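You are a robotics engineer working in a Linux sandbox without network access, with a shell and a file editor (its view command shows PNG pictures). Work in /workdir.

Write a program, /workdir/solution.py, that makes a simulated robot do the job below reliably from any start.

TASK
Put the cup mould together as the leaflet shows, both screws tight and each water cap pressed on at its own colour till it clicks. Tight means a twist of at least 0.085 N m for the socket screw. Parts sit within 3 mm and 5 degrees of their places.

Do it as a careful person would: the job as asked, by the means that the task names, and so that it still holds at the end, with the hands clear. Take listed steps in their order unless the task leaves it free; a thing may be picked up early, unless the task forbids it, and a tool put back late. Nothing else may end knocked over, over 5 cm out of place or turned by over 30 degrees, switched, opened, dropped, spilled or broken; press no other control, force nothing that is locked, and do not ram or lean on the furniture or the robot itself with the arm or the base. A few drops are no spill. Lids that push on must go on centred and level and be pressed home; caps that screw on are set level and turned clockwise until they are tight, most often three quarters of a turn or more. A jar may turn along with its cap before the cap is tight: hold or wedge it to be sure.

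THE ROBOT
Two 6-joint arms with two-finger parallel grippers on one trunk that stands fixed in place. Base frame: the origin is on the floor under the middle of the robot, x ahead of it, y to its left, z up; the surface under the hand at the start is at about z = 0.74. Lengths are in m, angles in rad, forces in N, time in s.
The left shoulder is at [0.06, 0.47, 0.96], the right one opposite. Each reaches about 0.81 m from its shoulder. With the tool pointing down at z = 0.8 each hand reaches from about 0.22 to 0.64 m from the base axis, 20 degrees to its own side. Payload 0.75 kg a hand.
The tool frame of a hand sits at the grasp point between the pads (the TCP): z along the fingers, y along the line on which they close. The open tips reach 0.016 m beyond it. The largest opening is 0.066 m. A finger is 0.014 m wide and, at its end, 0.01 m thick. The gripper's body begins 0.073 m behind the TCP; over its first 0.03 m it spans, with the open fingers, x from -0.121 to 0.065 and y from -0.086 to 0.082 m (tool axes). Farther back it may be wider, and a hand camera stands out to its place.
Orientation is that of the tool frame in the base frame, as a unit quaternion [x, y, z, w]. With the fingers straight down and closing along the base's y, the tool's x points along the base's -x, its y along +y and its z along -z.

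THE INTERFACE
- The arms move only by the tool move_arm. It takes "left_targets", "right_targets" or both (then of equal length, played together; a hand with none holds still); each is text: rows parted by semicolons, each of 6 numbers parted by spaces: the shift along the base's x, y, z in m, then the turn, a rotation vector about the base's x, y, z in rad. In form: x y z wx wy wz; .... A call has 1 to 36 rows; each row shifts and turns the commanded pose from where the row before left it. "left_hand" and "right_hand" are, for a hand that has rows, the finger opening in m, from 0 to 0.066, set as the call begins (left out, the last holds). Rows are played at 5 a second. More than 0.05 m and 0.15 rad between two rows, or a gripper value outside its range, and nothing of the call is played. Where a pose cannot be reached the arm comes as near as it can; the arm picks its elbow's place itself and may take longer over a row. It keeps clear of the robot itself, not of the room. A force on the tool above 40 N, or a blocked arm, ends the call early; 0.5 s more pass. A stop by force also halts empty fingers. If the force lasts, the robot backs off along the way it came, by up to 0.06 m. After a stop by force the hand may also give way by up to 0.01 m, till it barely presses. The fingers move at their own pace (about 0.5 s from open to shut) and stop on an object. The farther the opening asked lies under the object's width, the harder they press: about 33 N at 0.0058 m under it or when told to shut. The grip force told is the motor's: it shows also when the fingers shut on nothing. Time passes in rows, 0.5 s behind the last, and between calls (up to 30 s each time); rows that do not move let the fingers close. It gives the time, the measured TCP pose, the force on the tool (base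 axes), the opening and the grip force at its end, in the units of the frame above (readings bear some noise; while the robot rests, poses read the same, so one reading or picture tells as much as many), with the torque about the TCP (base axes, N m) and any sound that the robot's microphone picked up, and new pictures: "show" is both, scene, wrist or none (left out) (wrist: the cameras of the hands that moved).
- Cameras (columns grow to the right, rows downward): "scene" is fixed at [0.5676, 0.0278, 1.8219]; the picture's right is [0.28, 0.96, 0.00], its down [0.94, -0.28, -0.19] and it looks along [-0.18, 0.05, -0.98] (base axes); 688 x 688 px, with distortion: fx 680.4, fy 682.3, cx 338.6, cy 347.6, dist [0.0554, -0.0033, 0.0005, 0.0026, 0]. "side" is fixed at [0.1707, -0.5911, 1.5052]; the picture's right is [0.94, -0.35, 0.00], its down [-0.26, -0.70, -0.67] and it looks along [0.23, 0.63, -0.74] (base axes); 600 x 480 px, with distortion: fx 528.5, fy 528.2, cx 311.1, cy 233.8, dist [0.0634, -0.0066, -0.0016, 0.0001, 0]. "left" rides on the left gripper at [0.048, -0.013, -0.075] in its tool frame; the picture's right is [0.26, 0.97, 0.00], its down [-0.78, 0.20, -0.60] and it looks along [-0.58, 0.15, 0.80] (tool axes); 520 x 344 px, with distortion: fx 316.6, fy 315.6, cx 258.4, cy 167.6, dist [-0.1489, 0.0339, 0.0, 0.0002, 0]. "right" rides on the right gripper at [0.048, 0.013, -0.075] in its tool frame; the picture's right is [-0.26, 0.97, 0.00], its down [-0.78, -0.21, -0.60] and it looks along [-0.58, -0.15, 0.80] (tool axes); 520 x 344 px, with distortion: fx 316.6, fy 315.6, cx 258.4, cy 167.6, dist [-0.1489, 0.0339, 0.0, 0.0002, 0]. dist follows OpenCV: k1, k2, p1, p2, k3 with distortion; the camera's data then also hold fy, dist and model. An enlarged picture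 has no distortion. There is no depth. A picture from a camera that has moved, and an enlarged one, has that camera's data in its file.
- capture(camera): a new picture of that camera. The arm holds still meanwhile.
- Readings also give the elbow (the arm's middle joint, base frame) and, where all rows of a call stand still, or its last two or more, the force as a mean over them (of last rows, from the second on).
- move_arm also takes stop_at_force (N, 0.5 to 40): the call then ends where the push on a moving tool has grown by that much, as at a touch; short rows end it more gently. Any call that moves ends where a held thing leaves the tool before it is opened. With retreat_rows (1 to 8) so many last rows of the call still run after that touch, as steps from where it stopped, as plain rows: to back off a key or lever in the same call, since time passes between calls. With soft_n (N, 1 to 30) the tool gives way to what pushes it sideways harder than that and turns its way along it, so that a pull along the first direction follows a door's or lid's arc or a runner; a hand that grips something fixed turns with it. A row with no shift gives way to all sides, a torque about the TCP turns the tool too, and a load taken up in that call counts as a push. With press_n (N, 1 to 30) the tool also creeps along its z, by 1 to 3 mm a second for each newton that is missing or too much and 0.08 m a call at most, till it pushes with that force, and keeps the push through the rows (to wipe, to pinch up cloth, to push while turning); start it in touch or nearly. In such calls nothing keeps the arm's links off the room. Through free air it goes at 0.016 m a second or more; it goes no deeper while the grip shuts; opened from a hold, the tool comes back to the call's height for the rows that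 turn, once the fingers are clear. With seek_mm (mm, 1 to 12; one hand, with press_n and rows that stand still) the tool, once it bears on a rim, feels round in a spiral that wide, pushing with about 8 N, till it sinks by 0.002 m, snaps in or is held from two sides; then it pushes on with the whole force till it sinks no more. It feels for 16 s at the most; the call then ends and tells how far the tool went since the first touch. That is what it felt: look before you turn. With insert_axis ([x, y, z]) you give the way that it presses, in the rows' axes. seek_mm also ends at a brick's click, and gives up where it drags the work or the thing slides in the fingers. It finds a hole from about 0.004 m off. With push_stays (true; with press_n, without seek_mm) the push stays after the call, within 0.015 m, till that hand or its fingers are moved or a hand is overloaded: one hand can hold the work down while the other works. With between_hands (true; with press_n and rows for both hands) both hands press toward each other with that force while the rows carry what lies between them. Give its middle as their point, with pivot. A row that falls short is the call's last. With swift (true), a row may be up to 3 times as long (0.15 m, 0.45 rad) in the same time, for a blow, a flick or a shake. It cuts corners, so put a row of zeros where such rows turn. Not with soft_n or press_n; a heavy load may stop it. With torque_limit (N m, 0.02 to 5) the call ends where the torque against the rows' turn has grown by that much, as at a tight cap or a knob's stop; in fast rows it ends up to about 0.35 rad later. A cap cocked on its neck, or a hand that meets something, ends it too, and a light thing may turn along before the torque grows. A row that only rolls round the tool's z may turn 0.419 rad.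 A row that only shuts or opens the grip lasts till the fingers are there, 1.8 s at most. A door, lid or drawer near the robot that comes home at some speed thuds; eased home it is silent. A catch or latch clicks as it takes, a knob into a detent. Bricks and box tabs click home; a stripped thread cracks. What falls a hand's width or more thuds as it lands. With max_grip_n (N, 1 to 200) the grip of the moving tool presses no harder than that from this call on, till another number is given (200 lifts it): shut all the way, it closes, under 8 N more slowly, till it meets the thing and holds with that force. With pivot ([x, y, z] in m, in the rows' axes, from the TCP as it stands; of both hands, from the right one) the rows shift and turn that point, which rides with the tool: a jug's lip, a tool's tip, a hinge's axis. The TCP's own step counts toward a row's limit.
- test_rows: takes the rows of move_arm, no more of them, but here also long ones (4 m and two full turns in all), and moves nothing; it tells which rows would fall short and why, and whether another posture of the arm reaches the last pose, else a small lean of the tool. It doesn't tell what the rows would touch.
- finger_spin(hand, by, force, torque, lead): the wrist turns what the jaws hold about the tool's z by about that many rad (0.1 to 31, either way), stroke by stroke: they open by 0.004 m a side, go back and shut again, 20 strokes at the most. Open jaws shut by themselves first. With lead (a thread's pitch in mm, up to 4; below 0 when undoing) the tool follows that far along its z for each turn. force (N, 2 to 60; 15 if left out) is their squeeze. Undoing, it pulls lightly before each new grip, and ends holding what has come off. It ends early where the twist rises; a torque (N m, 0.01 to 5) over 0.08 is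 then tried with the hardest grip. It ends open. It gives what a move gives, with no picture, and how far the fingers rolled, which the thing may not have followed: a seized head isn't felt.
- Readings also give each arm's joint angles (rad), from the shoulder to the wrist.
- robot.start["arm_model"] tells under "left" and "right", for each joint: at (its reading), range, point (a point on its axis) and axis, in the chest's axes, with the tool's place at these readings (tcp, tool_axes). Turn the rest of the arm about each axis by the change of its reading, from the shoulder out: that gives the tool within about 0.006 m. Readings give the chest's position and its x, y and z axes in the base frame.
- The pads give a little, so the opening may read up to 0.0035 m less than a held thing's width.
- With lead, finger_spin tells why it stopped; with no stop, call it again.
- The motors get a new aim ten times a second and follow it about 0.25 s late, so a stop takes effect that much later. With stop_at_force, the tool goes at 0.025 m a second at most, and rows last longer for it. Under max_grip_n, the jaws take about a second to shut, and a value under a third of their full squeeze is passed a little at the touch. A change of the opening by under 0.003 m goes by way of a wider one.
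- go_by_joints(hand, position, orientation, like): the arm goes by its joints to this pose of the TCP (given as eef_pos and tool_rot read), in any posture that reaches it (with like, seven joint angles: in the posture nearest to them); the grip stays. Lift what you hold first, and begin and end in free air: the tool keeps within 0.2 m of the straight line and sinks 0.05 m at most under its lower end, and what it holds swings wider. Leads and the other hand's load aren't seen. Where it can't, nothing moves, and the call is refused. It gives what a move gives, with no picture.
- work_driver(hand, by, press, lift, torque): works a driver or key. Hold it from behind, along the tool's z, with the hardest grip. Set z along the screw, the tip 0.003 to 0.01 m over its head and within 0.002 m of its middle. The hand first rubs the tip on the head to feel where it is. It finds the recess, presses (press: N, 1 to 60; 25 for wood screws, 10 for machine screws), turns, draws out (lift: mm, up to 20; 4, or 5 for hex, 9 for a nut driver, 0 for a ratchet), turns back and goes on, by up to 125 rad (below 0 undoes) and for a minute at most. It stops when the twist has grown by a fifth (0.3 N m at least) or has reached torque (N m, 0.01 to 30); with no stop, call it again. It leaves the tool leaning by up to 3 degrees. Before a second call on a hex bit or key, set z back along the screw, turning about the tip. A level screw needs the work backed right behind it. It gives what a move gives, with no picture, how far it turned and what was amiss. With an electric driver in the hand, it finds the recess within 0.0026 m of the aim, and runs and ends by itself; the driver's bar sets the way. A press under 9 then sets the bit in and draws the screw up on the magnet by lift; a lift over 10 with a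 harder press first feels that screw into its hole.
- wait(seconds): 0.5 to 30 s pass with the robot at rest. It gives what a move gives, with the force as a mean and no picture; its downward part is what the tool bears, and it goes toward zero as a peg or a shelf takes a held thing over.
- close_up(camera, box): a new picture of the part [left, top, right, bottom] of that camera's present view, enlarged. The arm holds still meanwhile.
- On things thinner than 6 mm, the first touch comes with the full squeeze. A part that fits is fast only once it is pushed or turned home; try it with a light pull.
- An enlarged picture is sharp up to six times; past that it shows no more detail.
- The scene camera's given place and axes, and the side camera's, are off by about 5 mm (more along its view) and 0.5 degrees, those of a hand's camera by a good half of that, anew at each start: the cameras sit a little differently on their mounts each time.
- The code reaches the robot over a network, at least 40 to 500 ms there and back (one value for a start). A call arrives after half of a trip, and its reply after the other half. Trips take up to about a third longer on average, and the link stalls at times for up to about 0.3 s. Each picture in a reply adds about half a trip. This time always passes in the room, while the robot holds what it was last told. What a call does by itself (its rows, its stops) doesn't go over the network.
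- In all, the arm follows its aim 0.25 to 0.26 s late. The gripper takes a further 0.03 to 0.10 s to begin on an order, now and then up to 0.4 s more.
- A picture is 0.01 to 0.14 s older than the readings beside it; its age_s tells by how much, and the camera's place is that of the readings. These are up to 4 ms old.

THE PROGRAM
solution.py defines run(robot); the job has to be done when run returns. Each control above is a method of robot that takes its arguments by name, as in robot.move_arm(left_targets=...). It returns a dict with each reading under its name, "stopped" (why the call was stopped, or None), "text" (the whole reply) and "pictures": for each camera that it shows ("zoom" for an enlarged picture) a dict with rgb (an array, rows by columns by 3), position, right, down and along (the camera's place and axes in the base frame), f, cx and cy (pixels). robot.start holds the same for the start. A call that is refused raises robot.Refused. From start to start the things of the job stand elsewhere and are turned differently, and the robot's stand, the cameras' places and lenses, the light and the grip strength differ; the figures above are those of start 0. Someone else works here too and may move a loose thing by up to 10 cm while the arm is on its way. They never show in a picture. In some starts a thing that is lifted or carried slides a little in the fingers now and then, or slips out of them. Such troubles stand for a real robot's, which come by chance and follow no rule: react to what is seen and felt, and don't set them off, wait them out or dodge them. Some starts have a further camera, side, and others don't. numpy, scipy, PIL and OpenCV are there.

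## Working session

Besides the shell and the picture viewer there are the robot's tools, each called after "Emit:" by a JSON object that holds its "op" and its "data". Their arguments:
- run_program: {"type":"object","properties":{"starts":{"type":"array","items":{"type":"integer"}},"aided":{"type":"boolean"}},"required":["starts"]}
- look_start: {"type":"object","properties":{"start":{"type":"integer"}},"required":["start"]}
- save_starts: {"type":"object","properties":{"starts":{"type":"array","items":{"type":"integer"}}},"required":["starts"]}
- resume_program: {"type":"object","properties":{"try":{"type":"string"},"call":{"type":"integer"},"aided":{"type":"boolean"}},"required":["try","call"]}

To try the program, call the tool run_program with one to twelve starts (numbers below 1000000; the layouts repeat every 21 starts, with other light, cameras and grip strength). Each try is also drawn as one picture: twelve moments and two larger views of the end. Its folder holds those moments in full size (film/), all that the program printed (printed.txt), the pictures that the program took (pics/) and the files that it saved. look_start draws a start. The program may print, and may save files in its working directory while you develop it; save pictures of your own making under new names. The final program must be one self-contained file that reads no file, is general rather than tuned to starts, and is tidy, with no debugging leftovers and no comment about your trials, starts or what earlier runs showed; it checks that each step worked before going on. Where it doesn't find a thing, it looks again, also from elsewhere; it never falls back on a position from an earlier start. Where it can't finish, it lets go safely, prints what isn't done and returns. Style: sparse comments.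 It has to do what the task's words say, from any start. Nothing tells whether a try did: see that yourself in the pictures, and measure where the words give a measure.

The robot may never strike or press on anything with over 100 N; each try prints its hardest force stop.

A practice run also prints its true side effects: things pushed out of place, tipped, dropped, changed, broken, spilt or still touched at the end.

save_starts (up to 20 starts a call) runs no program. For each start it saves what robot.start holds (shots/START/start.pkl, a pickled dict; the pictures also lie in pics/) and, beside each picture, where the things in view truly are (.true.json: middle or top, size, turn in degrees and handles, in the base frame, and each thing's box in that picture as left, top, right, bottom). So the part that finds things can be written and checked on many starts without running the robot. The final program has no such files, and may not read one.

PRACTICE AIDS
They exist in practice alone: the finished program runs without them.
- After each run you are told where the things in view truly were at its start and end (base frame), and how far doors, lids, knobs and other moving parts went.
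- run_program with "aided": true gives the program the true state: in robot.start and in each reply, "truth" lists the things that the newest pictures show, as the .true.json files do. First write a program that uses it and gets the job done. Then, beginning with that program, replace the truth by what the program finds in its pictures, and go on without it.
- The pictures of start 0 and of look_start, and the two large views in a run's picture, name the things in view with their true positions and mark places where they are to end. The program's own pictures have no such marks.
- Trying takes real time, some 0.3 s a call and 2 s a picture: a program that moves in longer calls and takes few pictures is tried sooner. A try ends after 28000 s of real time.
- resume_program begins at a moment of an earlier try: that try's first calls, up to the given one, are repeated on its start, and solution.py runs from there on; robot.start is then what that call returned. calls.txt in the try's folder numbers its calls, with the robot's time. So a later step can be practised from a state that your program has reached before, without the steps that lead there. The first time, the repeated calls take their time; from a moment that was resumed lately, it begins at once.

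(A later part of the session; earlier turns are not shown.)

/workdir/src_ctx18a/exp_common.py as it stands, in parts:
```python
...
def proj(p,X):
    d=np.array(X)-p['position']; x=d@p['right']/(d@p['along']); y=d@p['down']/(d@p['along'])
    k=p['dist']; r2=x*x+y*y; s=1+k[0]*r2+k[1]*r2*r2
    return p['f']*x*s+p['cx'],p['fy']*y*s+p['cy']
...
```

Emit:
{"op": "run_program", "data": {"starts": [211,212,213,215,217,218,219,223,225,228,229,230]}}

```text
start 211: the program ran to its end; ended at 1632 s after 701 calls; force stops 0; side effects: none; picture: runs/035_start211/film.png
truly, at the start (base frame, m): blue stripper plate middle [0.345, 0.286, 0.745], turned 112.0 degrees; thick cavity plate middle [0.455, 0.277, 0.754], turned -87.0 degrees; black runner plate middle [0.641, 0.253, 0.747], turned -175.0 degrees; guide pillar middle [0.597, 0.08, 0.779], turned -90.0 degrees; copper core middle [0.505, -0.32, 0.767], turned 17.0 degrees; brass stripper ring middle [0.368, -0.195, 0.745], turned -41.0 degrees; steel cavity insert middle [0.355, -0.099, 0.76], turned 5.0 degrees; guide pillar middle [0.597, 0.035, 0.779], turned -90.0 degrees; copper core middle [0.532, -0.013, 0.767], turned 39.0 degrees; brass stripper ring middle [0.395, -0.274, 0.745], turned -132.0 degrees; steel cavity insert middle [0.248, -0.125, 0.76], turned 113.0 degrees; sprue bush middle [0.375, 0.006, 0.753], turned -82.0 degrees; wide locating ring middle [0.546, 0.085, 0.746], turned -7.0 degrees; socket screw middle [0.66, -0.078, 0.752], turned -9.0 degrees; socket screw middle [0.541, -0.243, 0.752], turned -16.0 degrees; blue water cap middle [0.383, 0.115, 0.753], turned 118.0 degrees
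truly, at the end (base frame, m): blue stripper plate middle [0.46, -0.02, 0.777], turned -90.0 degrees; thick cavity plate middle [0.46, -0.021, 0.796], turned -90.0 degrees; black runner plate middle [0.461, -0.021, 0.817], turned 90.0 degrees; guide pillar middle [0.46, 0.051, 0.787], turned -101.0 degrees; copper core middle [0.46, -0.05, 0.779], turned 90.0 degrees; brass stripper ring middle [0.46, 0.01, 0.777], turned -6.0 degrees; steel cavity insert middle [0.46, 0.01, 0.802], turned 15.0 degrees; guide pillar middle [0.46, -0.093, 0.787], turned -124.0 degrees; copper core middle [0.46, 0.01, 0.779], turned 18.0 degrees; brass stripper ring middle [0.46, -0.05, 0.777], turned -128.0 degrees; steel cavity insert middle [0.461, -0.05, 0.802], turned 175.0 degrees; sprue bush middle [0.375, 0.006, 0.753], turned -82.0 degrees; wide locating ring middle [0.546, 0.085, 0.746], turned -7.0 degrees; socket screw middle [0.673, -0.017, 0.744], turned -71.0 degrees; socket screw middle [0.478, -0.078, 0.822], turned 15.0 degrees; blue water cap middle [0.383, 0.115, 0.753], turned 118.0 degrees
Trying again: the core is not where it was.
Trying again: the right arm was stopped: stopped in row 11 (right hand): the held thing left the tool; the commanded pose is now the measured one.
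Trying again: the fingers missed the screw.
Trying again: no way to reach the screw.
Trying again: no way to reach the screw.
Trying again: no way to reach the screw.
Trying again: no way to reach the screw.
Trying again: no way to reach the screw.
Trying again: no way to reach the screw.
Trying again: no way to reach the screw.
Trying again: no way to reach the screw.
Gave up: no way to reach the screw. Not done: fitting the screw, fitting the bush, fitting the collar, fitting the red cap, fitting the blue cap, tightening the screws.

start 212: the program ran to its end; ended at 2485 s after 1061 calls; force stops 0; side effects: none; picture: runs/035_start212/film.png
truly, at the start (base frame, m): blue stripper plate middle [0.28, 0.188, 0.745], turned -126.0 degrees; thick cavity plate middle [0.395, 0.244, 0.754], turned -90.0 degrees; black runner plate middle [0.523, 0.18, 0.747], turned 91.0 degrees; guide pillar middle [0.547, 0.03, 0.779], turned -90.0 degrees; copper core middle [0.568, -0.422, 0.767], turned -38.0 degrees; brass stripper ring middle [0.305, -0.435, 0.745], turned 146.0 degrees; steel cavity insert middle [0.299, -0.175, 0.76], turned 26.0 degrees; guide pillar middle [0.547, -0.015, 0.779], turned -90.0 degrees; copper core middle [0.486, -0.08, 0.767], turned -149.0 degrees; brass stripper ring middle [0.611, -0.106, 0.745], turned 89.0 degrees; steel cavity insert middle [0.291, -0.35, 0.76], turned 79.0 degrees; sprue bush middle [0.378, -0.296, 0.753], turned -166.0 degrees; wide locating ring middle [0.476, -0.477, 0.746], turned -97.0 degrees; socket screw middle [0.441, -0.24, 0.752], turned -78.0 degrees; socket screw middle [0.499, -0.283, 0.752], turned -34.0 degrees; blue water cap middle [0.276, 0.046, 0.753], turned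 91.0 degrees
truly, at the end (base frame, m): blue stripper plate middle [0.41, -0.07, 0.777], turned -90.0 degrees; thick cavity plate middle [0.41, -0.071, 0.796], turned -91.0 degrees; black runner plate middle [0.41, -0.07, 0.817], turned 89.0 degrees; guide pillar middle [0.41, 0.002, 0.787], turned -102.0 degrees; copper core middle [0.41, -0.1, 0.779], turned 30.0 degrees; brass stripper ring middle [0.41, -0.101, 0.777], turned -162.0 degrees; steel cavity insert middle [0.41, -0.04, 0.802], turned 46.0 degrees; guide pillar middle [0.409, -0.142, 0.787], turned -57.0 degrees; copper core middle [0.41, -0.04, 0.779], turned -140.0 degrees; brass stripper ring middle [0.41, -0.04, 0.777], turned 112.0 degrees; steel cavity insert middle [0.41, -0.1, 0.802], turned 102.0 degrees; sprue bush middle [0.41, -0.071, 0.823], turned -147.0 degrees; wide locating ring middle [0.41, -0.071, 0.83], turned -8.0 degrees; socket screw middle [0.426, -0.128, 0.818], turned -81.0 degrees; socket screw middle [0.394, -0.013, 0.818], turned -16.0 degrees; blue water cap middle [0.374, 0.042, 0.766], turned 83.0 degrees
Trying again: the blue cap does not go home.
Done. The twist on the screws read 0.32 and 0.28 N m.

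start 213: the program ran to its end; ended at 2862 s after 1217 calls; force stops 0; side effects: none; picture: runs/035_start213/film.png
truly, at the start (base frame, m): blue stripper plate middle [0.336, 0.367, 0.745], turned -65.0 degrees; thick cavity plate middle [0.575, 0.197, 0.754], turned 167.0 degrees; black runner plate middle [0.523, 0.352, 0.747], turned 48.0 degrees; guide pillar middle [0.597, 0.08, 0.779], turned -90.0 degrees; copper core middle [0.306, -0.347, 0.767], turned -80.0 degrees; brass stripper ring middle [0.505, -0.186, 0.745], turned -132.0 degrees; steel cavity insert middle [0.361, -0.214, 0.76], turned 115.0 degrees; guide pillar middle [0.597, 0.035, 0.779], turned -90.0 degrees; copper core middle [0.324, -0.276, 0.767], turned -4.0 degrees; brass stripper ring middle [0.642, -0.222, 0.745], turned 104.0 degrees; steel cavity insert middle [0.408, -0.356, 0.76], turned -63.0 degrees; sprue bush middle [0.417, -0.226, 0.753], turned 24.0 degrees; wide locating ring middle [0.35, -0.039, 0.746], turned -118.0 degrees; socket screw middle [0.553, -0.001, 0.752], turned -144.0 degrees; socket screw middle [0.549, -0.11, 0.752], turned -122.0 degrees; blue water cap middle [0.311, 0.147, 0.753], turned -133.0 degrees
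truly, at the end (base frame, m): blue stripper plate middle [0.46, -0.02, 0.777], turned 90.0 degrees; thick cavity plate middle [0.459, -0.019, 0.796], turned 89.0 degrees; black runner plate middle [0.459, -0.018, 0.817], turned -91.0 degrees; guide pillar middle [0.46, 0.053, 0.787], turned -102.0 degrees; copper core middle [0.46, 0.01, 0.779], turned -117.0 degrees; brass stripper ring middle [0.46, -0.05, 0.777], turned -153.0 degrees; steel cavity insert middle [0.46, 0.011, 0.802], turned 99.0 degrees; guide pillar middle [0.459, -0.091, 0.787], turned -124.0 degrees; copper core middle [0.459, -0.05, 0.779], turned -11.0 degrees; brass stripper ring middle [0.46, 0.01, 0.777], turned 140.0 degrees; steel cavity insert middle [0.459, -0.049, 0.802], turned -39.0 degrees; sprue bush middle [0.459, -0.018, 0.823], turned 10.0 degrees; wide locating ring middle [0.459, -0.018, 0.83], turned -112.0 degrees; socket screw middle [0.443, 0.039, 0.818], turned -157.0 degrees; socket screw middle [0.476, -0.076, 0.818], turned -153.0 degrees; blue water cap middle [0.424, 0.092, 0.766], turned -138.0 degrees
Trying again: the fingers do not get round the part.
Done. The twist on the screws read 0.31 and 0.29 N m.

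start 215: the program ran to its end; ended at 2609 s after 1264 calls; force stops 0; side effects: none; picture: runs/035_start215/film.png
truly, at the start (base frame, m): blue stripper plate middle [0.386, 0.541, 0.745], turned 99.0 degrees; thick cavity plate middle [0.504, 0.525, 0.754], turned 109.0 degrees; black runner plate middle [0.703, 0.518, 0.747], turned 79.0 degrees; guide pillar middle [0.647, 0.28, 0.779], turned -90.0 degrees; copper core middle [0.413, 0.205, 0.767], turned 102.0 degrees; brass stripper ring middle [0.409, 0.287, 0.745], turned -75.0 degrees; steel cavity insert middle [0.568, -0.244, 0.76], turned 109.0 degrees; guide pillar middle [0.647, 0.235, 0.779], turned -90.0 degrees; copper core middle [0.439, 0.071, 0.767], turned 117.0 degrees; brass stripper ring middle [0.478, -0.026, 0.745], turned -127.0 degrees; steel cavity insert middle [0.496, -0.101, 0.76], turned -112.0 degrees; sprue bush middle [0.464, 0.009, 0.753], turned 104.0 degrees; wide locating ring middle [0.352, 0.38, 0.746], turned 42.0 degrees; socket screw middle [0.612, 0.01, 0.752], turned -158.0 degrees; socket screw middle [0.552, -0.026, 0.752], turned 90.0 degrees; blue water cap middle [0.466, 0.394, 0.753], turned 55.0 degrees
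truly, at the end (base frame, m): blue stripper plate middle [0.51, 0.18, 0.777], turned -90.0 degrees; thick cavity plate middle [0.509, 0.18, 0.796], turned 90.0 degrees; black runner plate middle [0.51, 0.18, 0.817], turned 89.0 degrees; guide pillar middle [0.509, 0.108, 0.787], turned -124.0 degrees; copper core middle [0.51, 0.15, 0.779], turned 112.0 degrees; brass stripper ring middle [0.51, 0.15, 0.777], turned -97.0 degrees; steel cavity insert middle [0.51, 0.15, 0.802], turned 45.0 degrees; guide pillar middle [0.51, 0.252, 0.787], turned -79.0 degrees; copper core middle [0.51, 0.21, 0.779], turned 126.0 degrees; brass stripper ring middle [0.51, 0.21, 0.777], turned -119.0 degrees; steel cavity insert middle [0.51, 0.21, 0.802], turned -47.0 degrees; sprue bush middle [0.51, 0.18, 0.823], turned 121.0 degrees; wide locating ring middle [0.51, 0.18, 0.83], turned 26.0 degrees; socket screw middle [0.493, 0.237, 0.818], turned -139.0 degrees; socket screw middle [0.526, 0.123, 0.818], turned 69.0 degrees; blue water cap middle [0.474, 0.292, 0.766], turned 9.0 degrees
Done. The twist on the screws read 0.32 and 0.38 N m.

start 217: the program ran to its end; ended at 2561 s after 1096 calls; force stops 0; side effects: none; picture: runs/035_start217/film.png
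truly, at the start (base frame, m): blue stripper plate middle [0.312, 0.375, 0.745], turned -60.0 degrees; thick cavity plate middle [0.445, 0.293, 0.754], turned -89.0 degrees; black runner plate middle [0.578, 0.314, 0.747], turned -123.0 degrees; guide pillar middle [0.547, 0.08, 0.779], turned -90.0 degrees; copper core middle [0.361, -0.2, 0.767], turned 19.0 degrees; brass stripper ring middle [0.438, -0.19, 0.745], turned 107.0 degrees; steel cavity insert middle [0.487, -0.017, 0.76], turned -28.0 degrees; guide pillar middle [0.547, 0.035, 0.779], turned -90.0 degrees; copper core middle [0.547, -0.164, 0.767], turned -42.0 degrees; brass stripper ring middle [0.353, -0.313, 0.745], turned -166.0 degrees; steel cavity insert middle [0.596, -0.31, 0.76], turned 24.0 degrees; sprue bush middle [0.419, -0.32, 0.753], turned 161.0 degrees; wide locating ring middle [0.253, -0.083, 0.746], turned -116.0 degrees; socket screw middle [0.564, -0.105, 0.76], turned -104.0 degrees; socket screw middle [0.497, -0.207, 0.752], turned 125.0 degrees; blue water cap middle [0.342, 0.13, 0.753], turned 154.0 degrees
truly, at the end (base frame, m): blue stripper plate middle [0.41, -0.02, 0.777], turned 90.0 degrees; thick cavity plate middle [0.41, -0.02, 0.796], turned -90.0 degrees; black runner plate middle [0.41, -0.02, 0.817], turned 89.0 degrees; guide pillar middle [0.41, 0.052, 0.787], turned -102.0 degrees; copper core middle [0.41, 0.01, 0.779], turned 34.0 degrees; brass stripper ring middle [0.41, 0.011, 0.777], turned 115.0 degrees; steel cavity insert middle [0.41, 0.01, 0.802], turned 6.0 degrees; guide pillar middle [0.41, -0.092, 0.787], turned -125.0 degrees; copper core middle [0.41, -0.05, 0.779], turned -173.0 degrees; brass stripper ring middle [0.41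, -0.05, 0.777], turned -165.0 degrees; steel cavity insert middle [0.41, -0.049, 0.802], turned 75.0 degrees; sprue bush middle [0.41, -0.02, 0.823], turned -169.0 degrees; wide locating ring middle [0.41, -0.02, 0.83], turned -19.0 degrees; socket screw middle [0.393, 0.037, 0.818], turned 4.0 degrees; socket screw middle [0.426, -0.077, 0.818], turned 138.0 degrees; blue water cap middle [0.374, 0.092, 0.766], turned 154.0 degrees
Trying again: the screw is not where it was.
Done. The twist on the screws read 0.32 and 0.34 N m.

start 218: the program ran to its end; ended at 3190 s after 1349 calls; force stops 1, the hardest at 40 N; side effects: none; picture: runs/035_start218/film.png
truly, at the start (base frame, m): blue stripper plate middle [0.384, 0.284, 0.745], turned -115.0 degrees; thick cavity plate middle [0.51, 0.32, 0.754], turned -90.0 degrees; black runner plate middle [0.594, 0.254, 0.747], turned -95.0 degrees; guide pillar middle [0.647, 0.13, 0.779], turned -90.0 degrees; copper core middle [0.509, -0.136, 0.767], turned 97.0 degrees; brass stripper ring middle [0.591, 0.047, 0.745], turned 128.0 degrees; steel cavity insert middle [0.418, -0.083, 0.76], turned -14.0 degrees; guide pillar middle [0.647, 0.085, 0.779], turned -90.0 degrees; copper core middle [0.406, -0.219, 0.767], turned -159.0 degrees; brass stripper ring middle [0.339, 0.084, 0.745], turned -157.0 degrees; steel cavity insert middle [0.495, -0.32, 0.76], turned 143.0 degrees; sprue bush middle [0.666, 0.241, 0.753], turned -93.0 degrees; wide locating ring middle [0.404, -0.315, 0.746], turned 41.0 degrees; socket screw middle [0.6, -0.063, 0.752], turned 96.0 degrees; socket screw middle [0.581, -0.003, 0.752], turned 94.0 degrees; blue water cap middle [0.405, 0.139, 0.753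], turned 119.0 degrees
truly, at the end (base frame, m): blue stripper plate middle [0.51, 0.031, 0.777], turned -90.0 degrees; thick cavity plate middle [0.51, 0.03, 0.796], turned -91.0 degrees; black runner plate middle [0.509, 0.031, 0.817], turned -91.0 degrees; guide pillar middle [0.51, 0.102, 0.787], turned -124.0 degrees; copper core middle [0.51, 0.0, 0.779], turned 121.0 degrees; brass stripper ring middle [0.51, 0.0, 0.777], turned 105.0 degrees; steel cavity insert middle [0.51, 0.061, 0.802], turned 2.0 degrees; guide pillar middle [0.509, -0.042, 0.787], turned -124.0 degrees; copper core middle [0.51, 0.06, 0.779], turned 174.0 degrees; brass stripper ring middle [0.51, 0.06, 0.777], turned -164.0 degrees; steel cavity insert middle [0.51, 0.0, 0.802], turned 135.0 degrees; sprue bush middle [0.509, 0.03, 0.823], turned -117.0 degrees; wide locating ring middle [0.509, 0.03, 0.83], turned 2.0 degrees; socket screw middle [0.493, 0.088, 0.818], turned 49.0 degrees; socket screw middle [0.526, -0.027, 0.818], turned 51.0 degrees; blue water cap middle [0.474, 0.142, 0.766], turned 104.0 degrees
Trying again: the core is not where it was.
Trying again: the left arm was stopped: stopped in row 15 (left hand): the force on the tool passed its limit at 40 N (the readings are from after the stop); the commanded pose is now the measured one.
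Trying again: the left arm was stopped: stopped in row 15 (left hand): the held thing left the tool; the commanded pose is now the measured one.
Done. The twist on the screws read 0.36 and 0.29 N m.

start 219: the program ran to its end; ended at 2958 s after 1275 calls; force stops 0; side effects: none; picture: runs/035_start219/film.png
truly, at the start (base frame, m): blue stripper plate middle [0.274, 0.322, 0.745], turned -91.0 degrees; thick cavity plate middle [0.489, 0.255, 0.754], turned -90.0 degrees; black runner plate middle [0.506, 0.412, 0.747], turned -169.0 degrees; guide pillar middle [0.597, 0.13, 0.779], turned -90.0 degrees; copper core middle [0.655, -0.152, 0.767], turned -140.0 degrees; brass stripper ring middle [0.544, -0.068, 0.745], turned 150.0 degrees; steel cavity insert middle [0.414, -0.253, 0.76], turned -169.0 degrees; guide pillar middle [0.597, 0.085, 0.779], turned -90.0 degrees; copper core middle [0.504, -0.137, 0.767], turned 92.0 degrees; brass stripper ring middle [0.378, -0.061, 0.745], turned 53.0 degrees; steel cavity insert middle [0.31, -0.037, 0.76], turned 73.0 degrees; sprue bush middle [0.391, -0.164, 0.753], turned -53.0 degrees; wide locating ring middle [0.531, -0.284, 0.746], turned 88.0 degrees; socket screw middle [0.656, -0.076, 0.752], turned -54.0 degrees; socket screw middle [0.485, -0.189, 0.752], turned 89.0 degrees; blue water cap middle [0.394, 0.23, 0.753], turned 126.0 degrees
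truly, at the end (base frame, m): blue stripper plate middle [0.46, 0.03, 0.777], turned -90.0 degrees; thick cavity plate middle [0.46, 0.029, 0.796], turned -91.0 degrees; black runner plate middle [0.459, 0.029, 0.817], turned 89.0 degrees; guide pillar middle [0.46, 0.101, 0.787], turned -102.0 degrees; copper core middle [0.46, 0.06, 0.779], turned -126.0 degrees; brass stripper ring middle [0.46, 0.0, 0.777], turned -158.0 degrees; steel cavity insert middle [0.459, -0.001, 0.802], turned -117.0 degrees; guide pillar middle [0.459, -0.043, 0.787], turned -125.0 degrees; copper core middle [0.46, 0.0, 0.779], turned 107.0 degrees; brass stripper ring middle [0.46, 0.06, 0.777], turned 12.0 degrees; steel cavity insert middle [0.46, 0.059, 0.802], turned 87.0 degrees; sprue bush middle [0.459, 0.029, 0.823], turned -78.0 degrees; wide locating ring middle [0.459, 0.028, 0.83], turned 154.0 degrees; socket screw middle [0.444, 0.086, 0.818], turned -71.0 degrees; socket screw middle [0.476, -0.028, 0.818], turned 64.0 degrees; blue water cap middle [0.424, 0.142, 0.766], turned 111.0 degrees
Trying again: the left arm was stopped: stopped in row 18 (left hand): the held thing left the tool; the commanded pose is now the measured one.
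Done. The twist on the screws read 0.32 and 0.30 N m.

start 223: the program ran to its end; ended at 2529 s after 1141 calls; force stops 0; side effects: none; picture: runs/035_start223/film.png
truly, at the start (base frame, m): blue stripper plate middle [0.401, 0.331, 0.745], turned 98.0 degrees; thick cavity plate middle [0.501, 0.523, 0.754], turned 88.0 degrees; black runner plate middle [0.677, 0.468, 0.747], turned -18.0 degrees; guide pillar middle [0.647, 0.23, 0.779], turned -90.0 degrees; copper core middle [0.636, -0.231, 0.767], turned 138.0 degrees; brass stripper ring middle [0.592, 0.12, 0.745], turned -49.0 degrees; steel cavity insert middle [0.343, -0.058, 0.76], turned 150.0 degrees; guide pillar middle [0.647, 0.185, 0.779], turned -90.0 degrees; copper core middle [0.353, -0.138, 0.767], turned -69.0 degrees; brass stripper ring middle [0.412, 0.017, 0.745], turned -59.0 degrees; steel cavity insert middle [0.414, -0.074, 0.76], turned 156.0 degrees; sprue bush middle [0.491, 0.353, 0.753], turned -124.0 degrees; wide locating ring middle [0.383, 0.152, 0.746], turned 123.0 degrees; socket screw middle [0.676, 0.151, 0.752], turned 176.0 degrees; socket screw middle [0.634, -0.032, 0.752], turned 138.0 degrees; blue water cap middle [0.33, 0.289, 0.753], turned 57.0 degrees
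truly, at the end (base frame, m): blue stripper plate middle [0.51, 0.13, 0.777], turned 90.0 degrees; thick cavity plate middle [0.509, 0.131, 0.796], turned -90.0 degrees; black runner plate middle [0.509, 0.131, 0.817], turned -90.0 degrees; guide pillar middle [0.509, 0.058, 0.787], turned -124.0 degrees; copper core middle [0.51, 0.1, 0.779], turned -165.0 degrees; brass stripper ring middle [0.51, 0.1, 0.777], turned -49.0 degrees; steel cavity insert middle [0.509, 0.16, 0.802], turned -177.0 degrees; guide pillar middle [0.51, 0.202, 0.787], turned -102.0 degrees; copper core middle [0.51, 0.16, 0.779], turned -14.0 degrees; brass stripper ring middle [0.51, 0.16, 0.777], turned -28.0 degrees; steel cavity insert middle [0.51, 0.1, 0.802], turned 166.0 degrees; sprue bush middle [0.509, 0.131, 0.823], turned -156.0 degrees; wide locating ring middle [0.509, 0.131, 0.83], turned 130.0 degrees; socket screw middle [0.526, 0.074, 0.818], turned 95.0 degrees; socket screw middle [0.492, 0.188, 0.818], turned -160.0 degrees; blue water cap middle [0.474, 0.242, 0.766], turned 27.0 degrees
Trying again: the bush is not where it was.
Done. The twist on the screws read 0.31 and 0.27 N m.

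start 225: the program ran to its end; ended at 4669 s after 1603 calls; force stops 2, the hardest at 40 N; side effects: none; picture: runs/035_start225/film.png
truly, at the start (base frame, m): blue stripper plate middle [0.32, 0.274, 0.745], turned 70.0 degrees; thick cavity plate middle [0.441, 0.26, 0.754], turned -84.0 degrees; black runner plate middle [0.671, 0.319, 0.747], turned -110.0 degrees; guide pillar middle [0.597, 0.08, 0.779], turned -90.0 degrees; copper core middle [0.439, -0.281, 0.767], turned -91.0 degrees; brass stripper ring middle [0.391, -0.196, 0.745], turned -110.0 degrees; steel cavity insert middle [0.302, -0.282, 0.76], turned -81.0 degrees; guide pillar middle [0.597, 0.035, 0.779], turned -90.0 degrees; copper core middle [0.481, -0.338, 0.767], turned -138.0 degrees; brass stripper ring middle [0.294, -0.143, 0.745], turned 23.0 degrees; steel cavity insert middle [0.521, -0.209, 0.76], turned 58.0 degrees; sprue bush middle [0.63, -0.15, 0.753], turned 38.0 degrees; wide locating ring middle [0.341, -0.06, 0.746], turned -177.0 degrees; socket screw middle [0.576, -0.096, 0.752], turned 151.0 degrees; socket screw middle [0.537, -0.104, 0.752], turned 115.0 degrees; blue water cap middle [0.411, 0.126, 0.753], turned -98.0 degrees
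truly, at the end (base frame, m): blue stripper plate middle [0.46, -0.02, 0.777], turned 90.0 degrees; thick cavity plate middle [0.459, -0.019, 0.796], turned -90.0 degrees; black runner plate middle [0.459, -0.019, 0.817], turned 90.0 degrees; guide pillar middle [0.459, 0.053, 0.787], turned -123.0 degrees; copper core middle [0.46, -0.05, 0.779], turned -79.0 degrees; brass stripper ring middle [0.46, 0.011, 0.777], turned -140.0 degrees; steel cavity insert middle [0.459, -0.049, 0.802], turned -106.0 degrees; guide pillar middle [0.46, -0.091, 0.787], turned -124.0 degrees; copper core middle [0.46, 0.01, 0.779], turned -131.0 degrees; brass stripper ring middle [0.46, -0.05, 0.777], turned 16.0 degrees; steel cavity insert middle [0.458, 0.011, 0.802], turned 74.0 degrees; sprue bush middle [0.63, -0.15, 0.753], turned 38.0 degrees; wide locating ring middle [0.341, -0.06, 0.746], turned -177.0 degrees; socket screw middle [0.442, 0.038, 0.822], turned -107.0 degrees; socket screw middle [0.477, -0.076, 0.822], turned 131.0 degrees; blue water cap middle [0.411, 0.126, 0.753], turned -98.0 degrees
Trying again: the right arm was stopped: stopped in row 4 (right hand): the force on the tool passed its limit at 40 N (the readings are from after the stop); the commanded pose is now the measured one.
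Trying again: the right arm was stopped: stopped in row 8 (right hand): the held thing left the tool; the commanded pose is now the measured one.
Trying again: the screw is not in sight.
Trying again: the screw is not in sight.
Trying again: the screw is not in sight.
Trying again: the screw is not in sight.
Trying again: the screw is not in sight.
Trying again: the screw is not in sight.
Trying again: the screw is not in sight.
Gave up: the screw is not in sight. Not done: fitting the screw, fitting the bush, fitting the collar, fitting the red cap, fitting the blue cap, tightening the screws.

start 228: the program ran to its end; ended at 2786 s after 1328 calls; force stops 1, the hardest at 40 N; side effects: none; picture: runs/035_start228/film.png
truly, at the start (base frame, m): blue stripper plate middle [0.378, 0.432, 0.745], turned -69.0 degrees; thick cavity plate middle [0.508, 0.463, 0.754], turned -95.0 degrees; black runner plate middle [0.68, 0.46, 0.747], turned 9.0 degrees; guide pillar middle [0.647, 0.23, 0.779], turned -90.0 degrees; copper core middle [0.432, 0.085, 0.767], turned 95.0 degrees; brass stripper ring middle [0.594, -0.04, 0.745], turned 88.0 degrees; steel cavity insert middle [0.499, -0.157, 0.76], turned -153.0 degrees; guide pillar middle [0.647, 0.185, 0.779], turned -90.0 degrees; copper core middle [0.381, -0.1, 0.767], turned 128.0 degrees; brass stripper ring middle [0.412, 0.011, 0.745], turned -33.0 degrees; steel cavity insert middle [0.449, -0.067, 0.76], turned -162.0 degrees; sprue bush middle [0.71, 0.317, 0.753], turned -117.0 degrees; wide locating ring middle [0.388, 0.261, 0.746], turned -100.0 degrees; socket screw middle [0.601, 0.187, 0.752], turned -41.0 degrees; socket screw middle [0.619, 0.092, 0.752],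 turned -45.0 degrees; blue water cap middle [0.484, 0.336, 0.753], turned 98.0 degrees
truly, at the end (base frame, m): blue stripper plate middle [0.51, 0.13, 0.777], turned -90.0 degrees; thick cavity plate middle [0.509, 0.131, 0.796], turned 90.0 degrees; black runner plate middle [0.509, 0.131, 0.817], turned -90.0 degrees; guide pillar middle [0.509, 0.059, 0.787], turned -124.0 degrees; copper core middle [0.51, 0.16, 0.779], turned 102.0 degrees; brass stripper ring middle [0.51, 0.1, 0.777], turned 133.0 degrees; steel cavity insert middle [0.51, 0.1, 0.802], turned 165.0 degrees; guide pillar middle [0.51, 0.203, 0.787], turned -124.0 degrees; brass stripper ring middle [0.51, 0.16, 0.777], turned -2.0 degrees; steel cavity insert middle [0.51, 0.16, 0.802], turned -135.0 degrees; sprue bush middle [0.509, 0.131, 0.823], turned -126.0 degrees; wide locating ring middle [0.509, 0.132, 0.83], turned -122.0 degrees; socket screw middle [0.526, 0.074, 0.818], turned -35.0 degrees; socket screw middle [0.492, 0.188, 0.818], turned -133.0 degrees; blue water cap middle [0.474, 0.242, 0.766], turned 50.0 degrees; red water cap middle [0.474, 0.018, 0.766], turned 136.0 degrees
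Trying again: the left arm was stopped: stopped in row 5 (left hand): the force on the tool passed its limit at 40 N (the readings are from after the stop); the commanded pose is now the measured one.
Done. The twist on the screws read 0.30 and 0.29 N m.

start 229: the program ran to its end; ended at 2816 s after 1308 calls; force stops 0; side effects: none; picture: runs/035_start229/film.png
truly, at the start (base frame, m): blue stripper plate middle [0.374, 0.428, 0.745], turned -84.0 degrees; thick cavity plate middle [0.48, 0.273, 0.754], turned -107.0 degrees; black runner plate middle [0.597, 0.267, 0.747], turned -78.0 degrees; guide pillar middle [0.597, 0.13, 0.779], turned -90.0 degrees; copper core middle [0.368, -0.021, 0.767], turned -163.0 degrees; brass stripper ring middle [0.504, -0.144, 0.745], turned 40.0 degrees; steel cavity insert middle [0.514, -0.211, 0.76], turned 74.0 degrees; guide pillar middle [0.597, 0.085, 0.779], turned -90.0 degrees; copper core middle [0.334, -0.247, 0.767], turned 84.0 degrees; brass stripper ring middle [0.344, -0.36, 0.745], turned 78.0 degrees; steel cavity insert middle [0.392, -0.266, 0.76], turned 98.0 degrees; sprue bush middle [0.394, -0.212, 0.753], turned -20.0 degrees; wide locating ring middle [0.401, -0.146, 0.746], turned 100.0 degrees; socket screw middle [0.657, -0.048, 0.752], turned 171.0 degrees; socket screw middle [0.544, -0.056, 0.752], turned 115.0 degrees; blue water cap middle [0.329, 0.179, 0.753], turned 137.0 degrees
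truly, at the end (base frame, m): blue stripper plate middle [0.46, 0.031, 0.777], turned -90.0 degrees; thick cavity plate middle [0.459, 0.03, 0.796], turned -90.0 degrees; black runner plate middle [0.46, 0.03, 0.817], turned -90.0 degrees; guide pillar middle [0.46, 0.102, 0.787], turned -102.0 degrees; brass stripper ring middle [0.46, 0.061, 0.777], turned 33.0 degrees; steel cavity insert middle [0.46, 0.06, 0.802], turned 72.0 degrees; guide pillar middle [0.46, -0.042, 0.787], turned -124.0 degrees; copper core middle [0.46, 0.0, 0.779], turned 36.0 degrees; brass stripper ring middle [0.461, 0.0, 0.777], turned 24.0 degrees; steel cavity insert middle [0.459, 0.0, 0.802], turned 156.0 degrees; sprue bush middle [0.46, 0.029, 0.823], turned 40.0 degrees; wide locating ring middle [0.46, 0.029, 0.83], turned 69.0 degrees; socket screw middle [0.443, 0.087, 0.818], turned -85.0 degrees; socket screw middle [0.476, -0.028, 0.818], turned 58.0 degrees; blue water cap middle [0.424, 0.142, 0.766], turned 129.0 degrees; red water cap middle [0.424, -0.082, 0.766], turned 179.0 degrees
Trying again: the core is not where it was.
Trying again: the left arm was stopped: stopped in row 15 (left hand): the held thing left the tool; the commanded pose is now the measured one.
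Trying again: the left arm was stopped: stopped in row 16 (left hand): the held thing left the tool; the commanded pose is now the measured one.
Trying again: the right arm was stopped: stopped in row 13 (right hand): the held thing left the tool; the commanded pose is now the measured one.
Done. The twist on the screws read 0.40 and 0.31 N m.

start 230: the program ran to its end; ended at 2629 s after 1279 calls; force stops 0; side effects: none; picture: runs/035_start230/film.png
truly, at the start (base frame, m): blue stripper plate middle [0.291, 0.357, 0.745], turned -115.0 degrees; thick cavity plate middle [0.434, 0.159, 0.754], turned 6.0 degrees; black runner plate middle [0.545, 0.328, 0.747], turned -122.0 degrees; guide pillar middle [0.547, 0.08, 0.779], turned -90.0 degrees; copper core middle [0.441, -0.19, 0.767], turned -151.0 degrees; brass stripper ring middle [0.263, -0.211, 0.745], turned 117.0 degrees; steel cavity insert middle [0.286, -0.357, 0.76], turned 157.0 degrees; guide pillar middle [0.547, 0.035, 0.779], turned -90.0 degrees; copper core middle [0.625, -0.081, 0.767], turned -97.0 degrees; brass stripper ring middle [0.336, -0.204, 0.745], turned -94.0 degrees; steel cavity insert middle [0.473, -0.398, 0.76], turned 11.0 degrees; sprue bush middle [0.601, 0.03, 0.753], turned -32.0 degrees; wide locating ring middle [0.274, -0.033, 0.746], turned 114.0 degrees; socket screw middle [0.497, -0.006, 0.752], turned 122.0 degrees; socket screw middle [0.494, -0.038, 0.752], turned -95.0 degrees; blue water cap middle [0.336, -0.07, 0.753], turned 20.0 degrees
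truly, at the end (base frame, m): blue stripper plate middle [0.41, -0.02, 0.777], turned -90.0 degrees; thick cavity plate middle [0.409, -0.019, 0.796], turned -90.0 degrees; black runner plate middle [0.409, -0.02, 0.817], turned 90.0 degrees; guide pillar middle [0.41, 0.052, 0.787], turned -101.0 degrees; copper core middle [0.41, -0.05, 0.779], turned -136.0 degrees; brass stripper ring middle [0.41, -0.05, 0.777], turned 170.0 degrees; steel cavity insert middle [0.409, -0.05, 0.802], turned -178.0 degrees; guide pillar middle [0.409, -0.092, 0.787], turned -101.0 degrees; copper core middle [0.41, 0.01, 0.779], turned -79.0 degrees; brass stripper ring middle [0.41, 0.01, 0.777], turned -102.0 degrees; steel cavity insert middle [0.41, 0.01, 0.802], turned 46.0 degrees; sprue bush middle [0.409, -0.02, 0.823], turned -69.0 degrees; wide locating ring middle [0.409, -0.02, 0.83], turned 151.0 degrees; socket screw middle [0.392, 0.038, 0.818], turned 96.0 degrees; socket screw middle [0.426, -0.076, 0.818], turned -178.0 degrees; blue water cap middle [0.374, 0.092, 0.766], turned -29.0 degrees
Trying again: the core is not where it was.
Trying again: the blue cap does not go home.
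Done. The twist on the screws read 0.30 and 0.28 N m.
```

```bash
cd /workdir; cmp solution.py my/final_035.py && echo "solution.py is the build that ran in 035"; ls runs/035_start225 runs/035_start225/film; ls runs/035_start225/pics | wc -l
```

```text
solution.py is the build that ran in 035
runs/035_start225:
calls.txt
film
film.png
pics
printed.txt
solution.py

runs/035_start225/film:
00_0s.png
01_127s.png
02_319s.png
03_629s.png
04_1071s.png
05_1472s.png
06_2160s.png
07_2820s.png
08_3306s.png
09_3740s.png
10_4284s.png
11_4669s.png
1236
```

View /workdir/runs/035_start225/film.png

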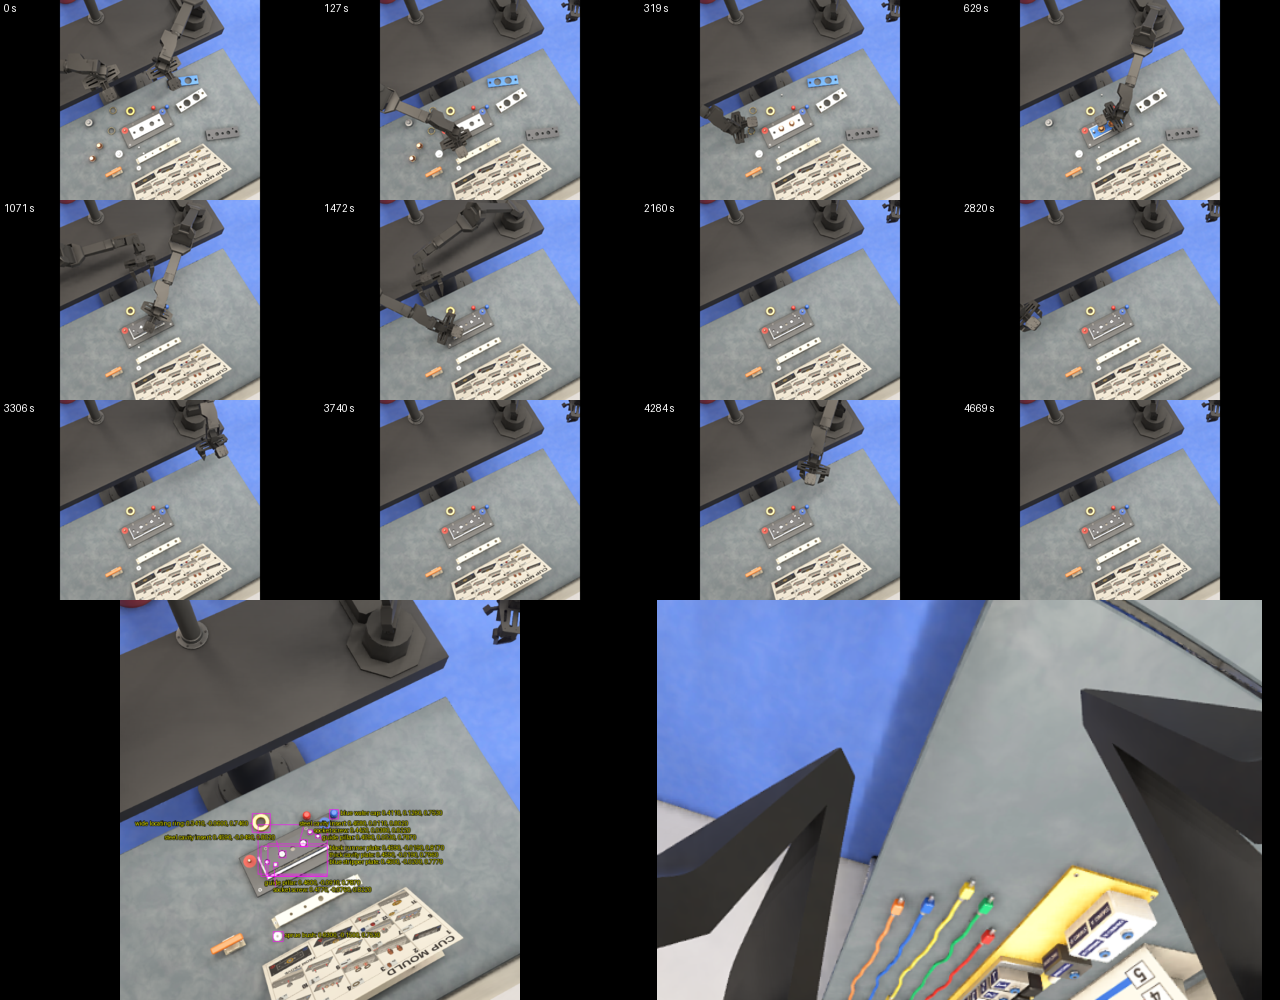

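```bash
cd /workdir; export OMP_NUM_THREADS=1; cat > dev/ends.py <<'EOF'
import cv2,glob,json,numpy as np
base={211:(.46,-.02),212:(.41,-.07),213:(.46,-.02),215:(.51,.18),217:(.41,-.02),218:(.51,.03),219:(.46,.03),223:(.51,.13),225:(.46,-.02),228:(.51,.13),229:(.46,.03),230:(.41,-.02)}
out=[]
for s,(x,y) in base.items():
    f=sorted(glob.glob(f'runs/035_start{s}/film/11_*.png'))[0]; im=cv2.imread(f)
    j=json.load(open(sorted(glob.glob(f'runs/035_start{s}/pics/*_scene.json'))[0]))
    d=np.array([x+.06,y-.05,.77])-j['position']; k=im.shape[1]/688
    u=k*(j['cx']+j['f']*(d@j['right'])/(d@j['along'])); v=k*(j['cy']+j['f']*(d@j['down'])/(d@j['along']))
    h=int(150*k); c=np.pad(im,((h,h),(h,h),(0,0)))[int(v)+h//4:int(v)+2*h-h//4,int(u):int(u)+2*h]
    c=cv2.resize(c,(600,450),interpolation=cv2.INTER_CUBIC); cv2.putText(c,str(s),(8,30),0,1,(0,255,255),2); out.append(c)
for n,part in enumerate((out[:6],out[6:])):
    cv2.imwrite(f'my/ends035_{n}.png',np.vstack([np.hstack(part[:3]),np.hstack(part[3:])]))
print(im.shape)
EOF
timeout 60 python3 dev/ends.py
```

```text
(400, 640, 3)
```

View /workdir/my/ends035_0.png

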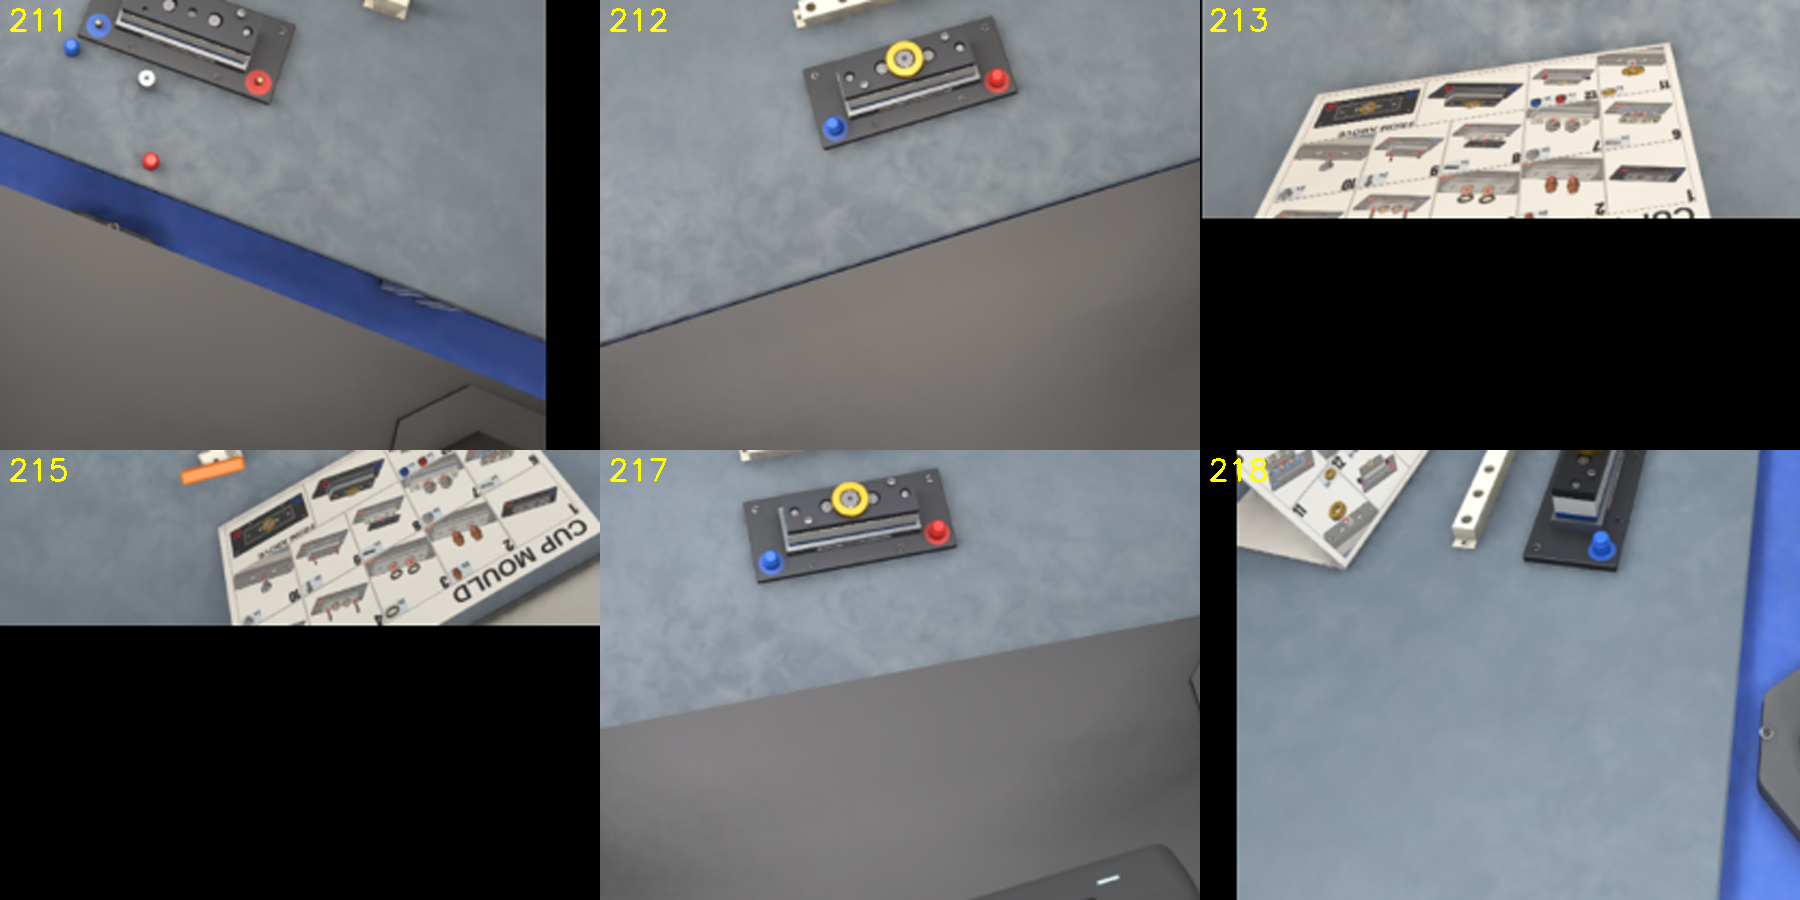

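View /workdir/my/ends035_1.png

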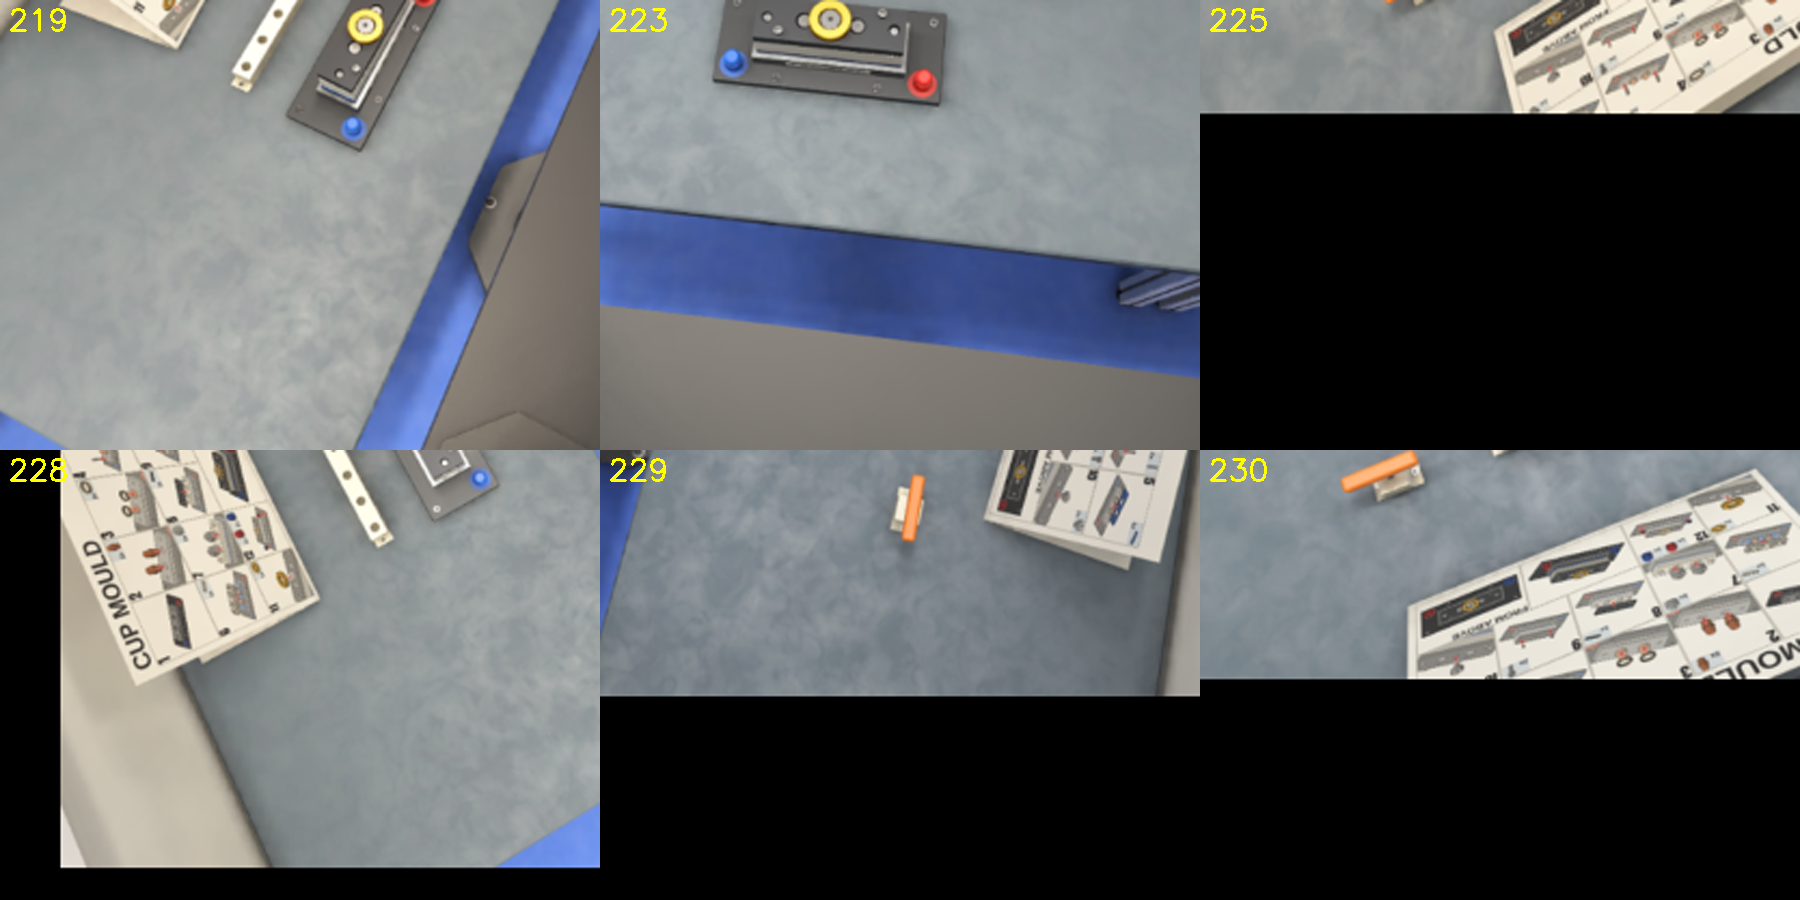

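```bash
cd /workdir; export OMP_NUM_THREADS=1; sed -i "s|k=im.shape\[1\]/688|im=im[:,120:520]; k=400/688|; s|h=int(150\*k)|h=int(190*k)|; s|my/ends035_|my/ends035b_|" dev/ends.py; timeout 60 python3 dev/ends.py
```

```text
(400, 400, 3)
```

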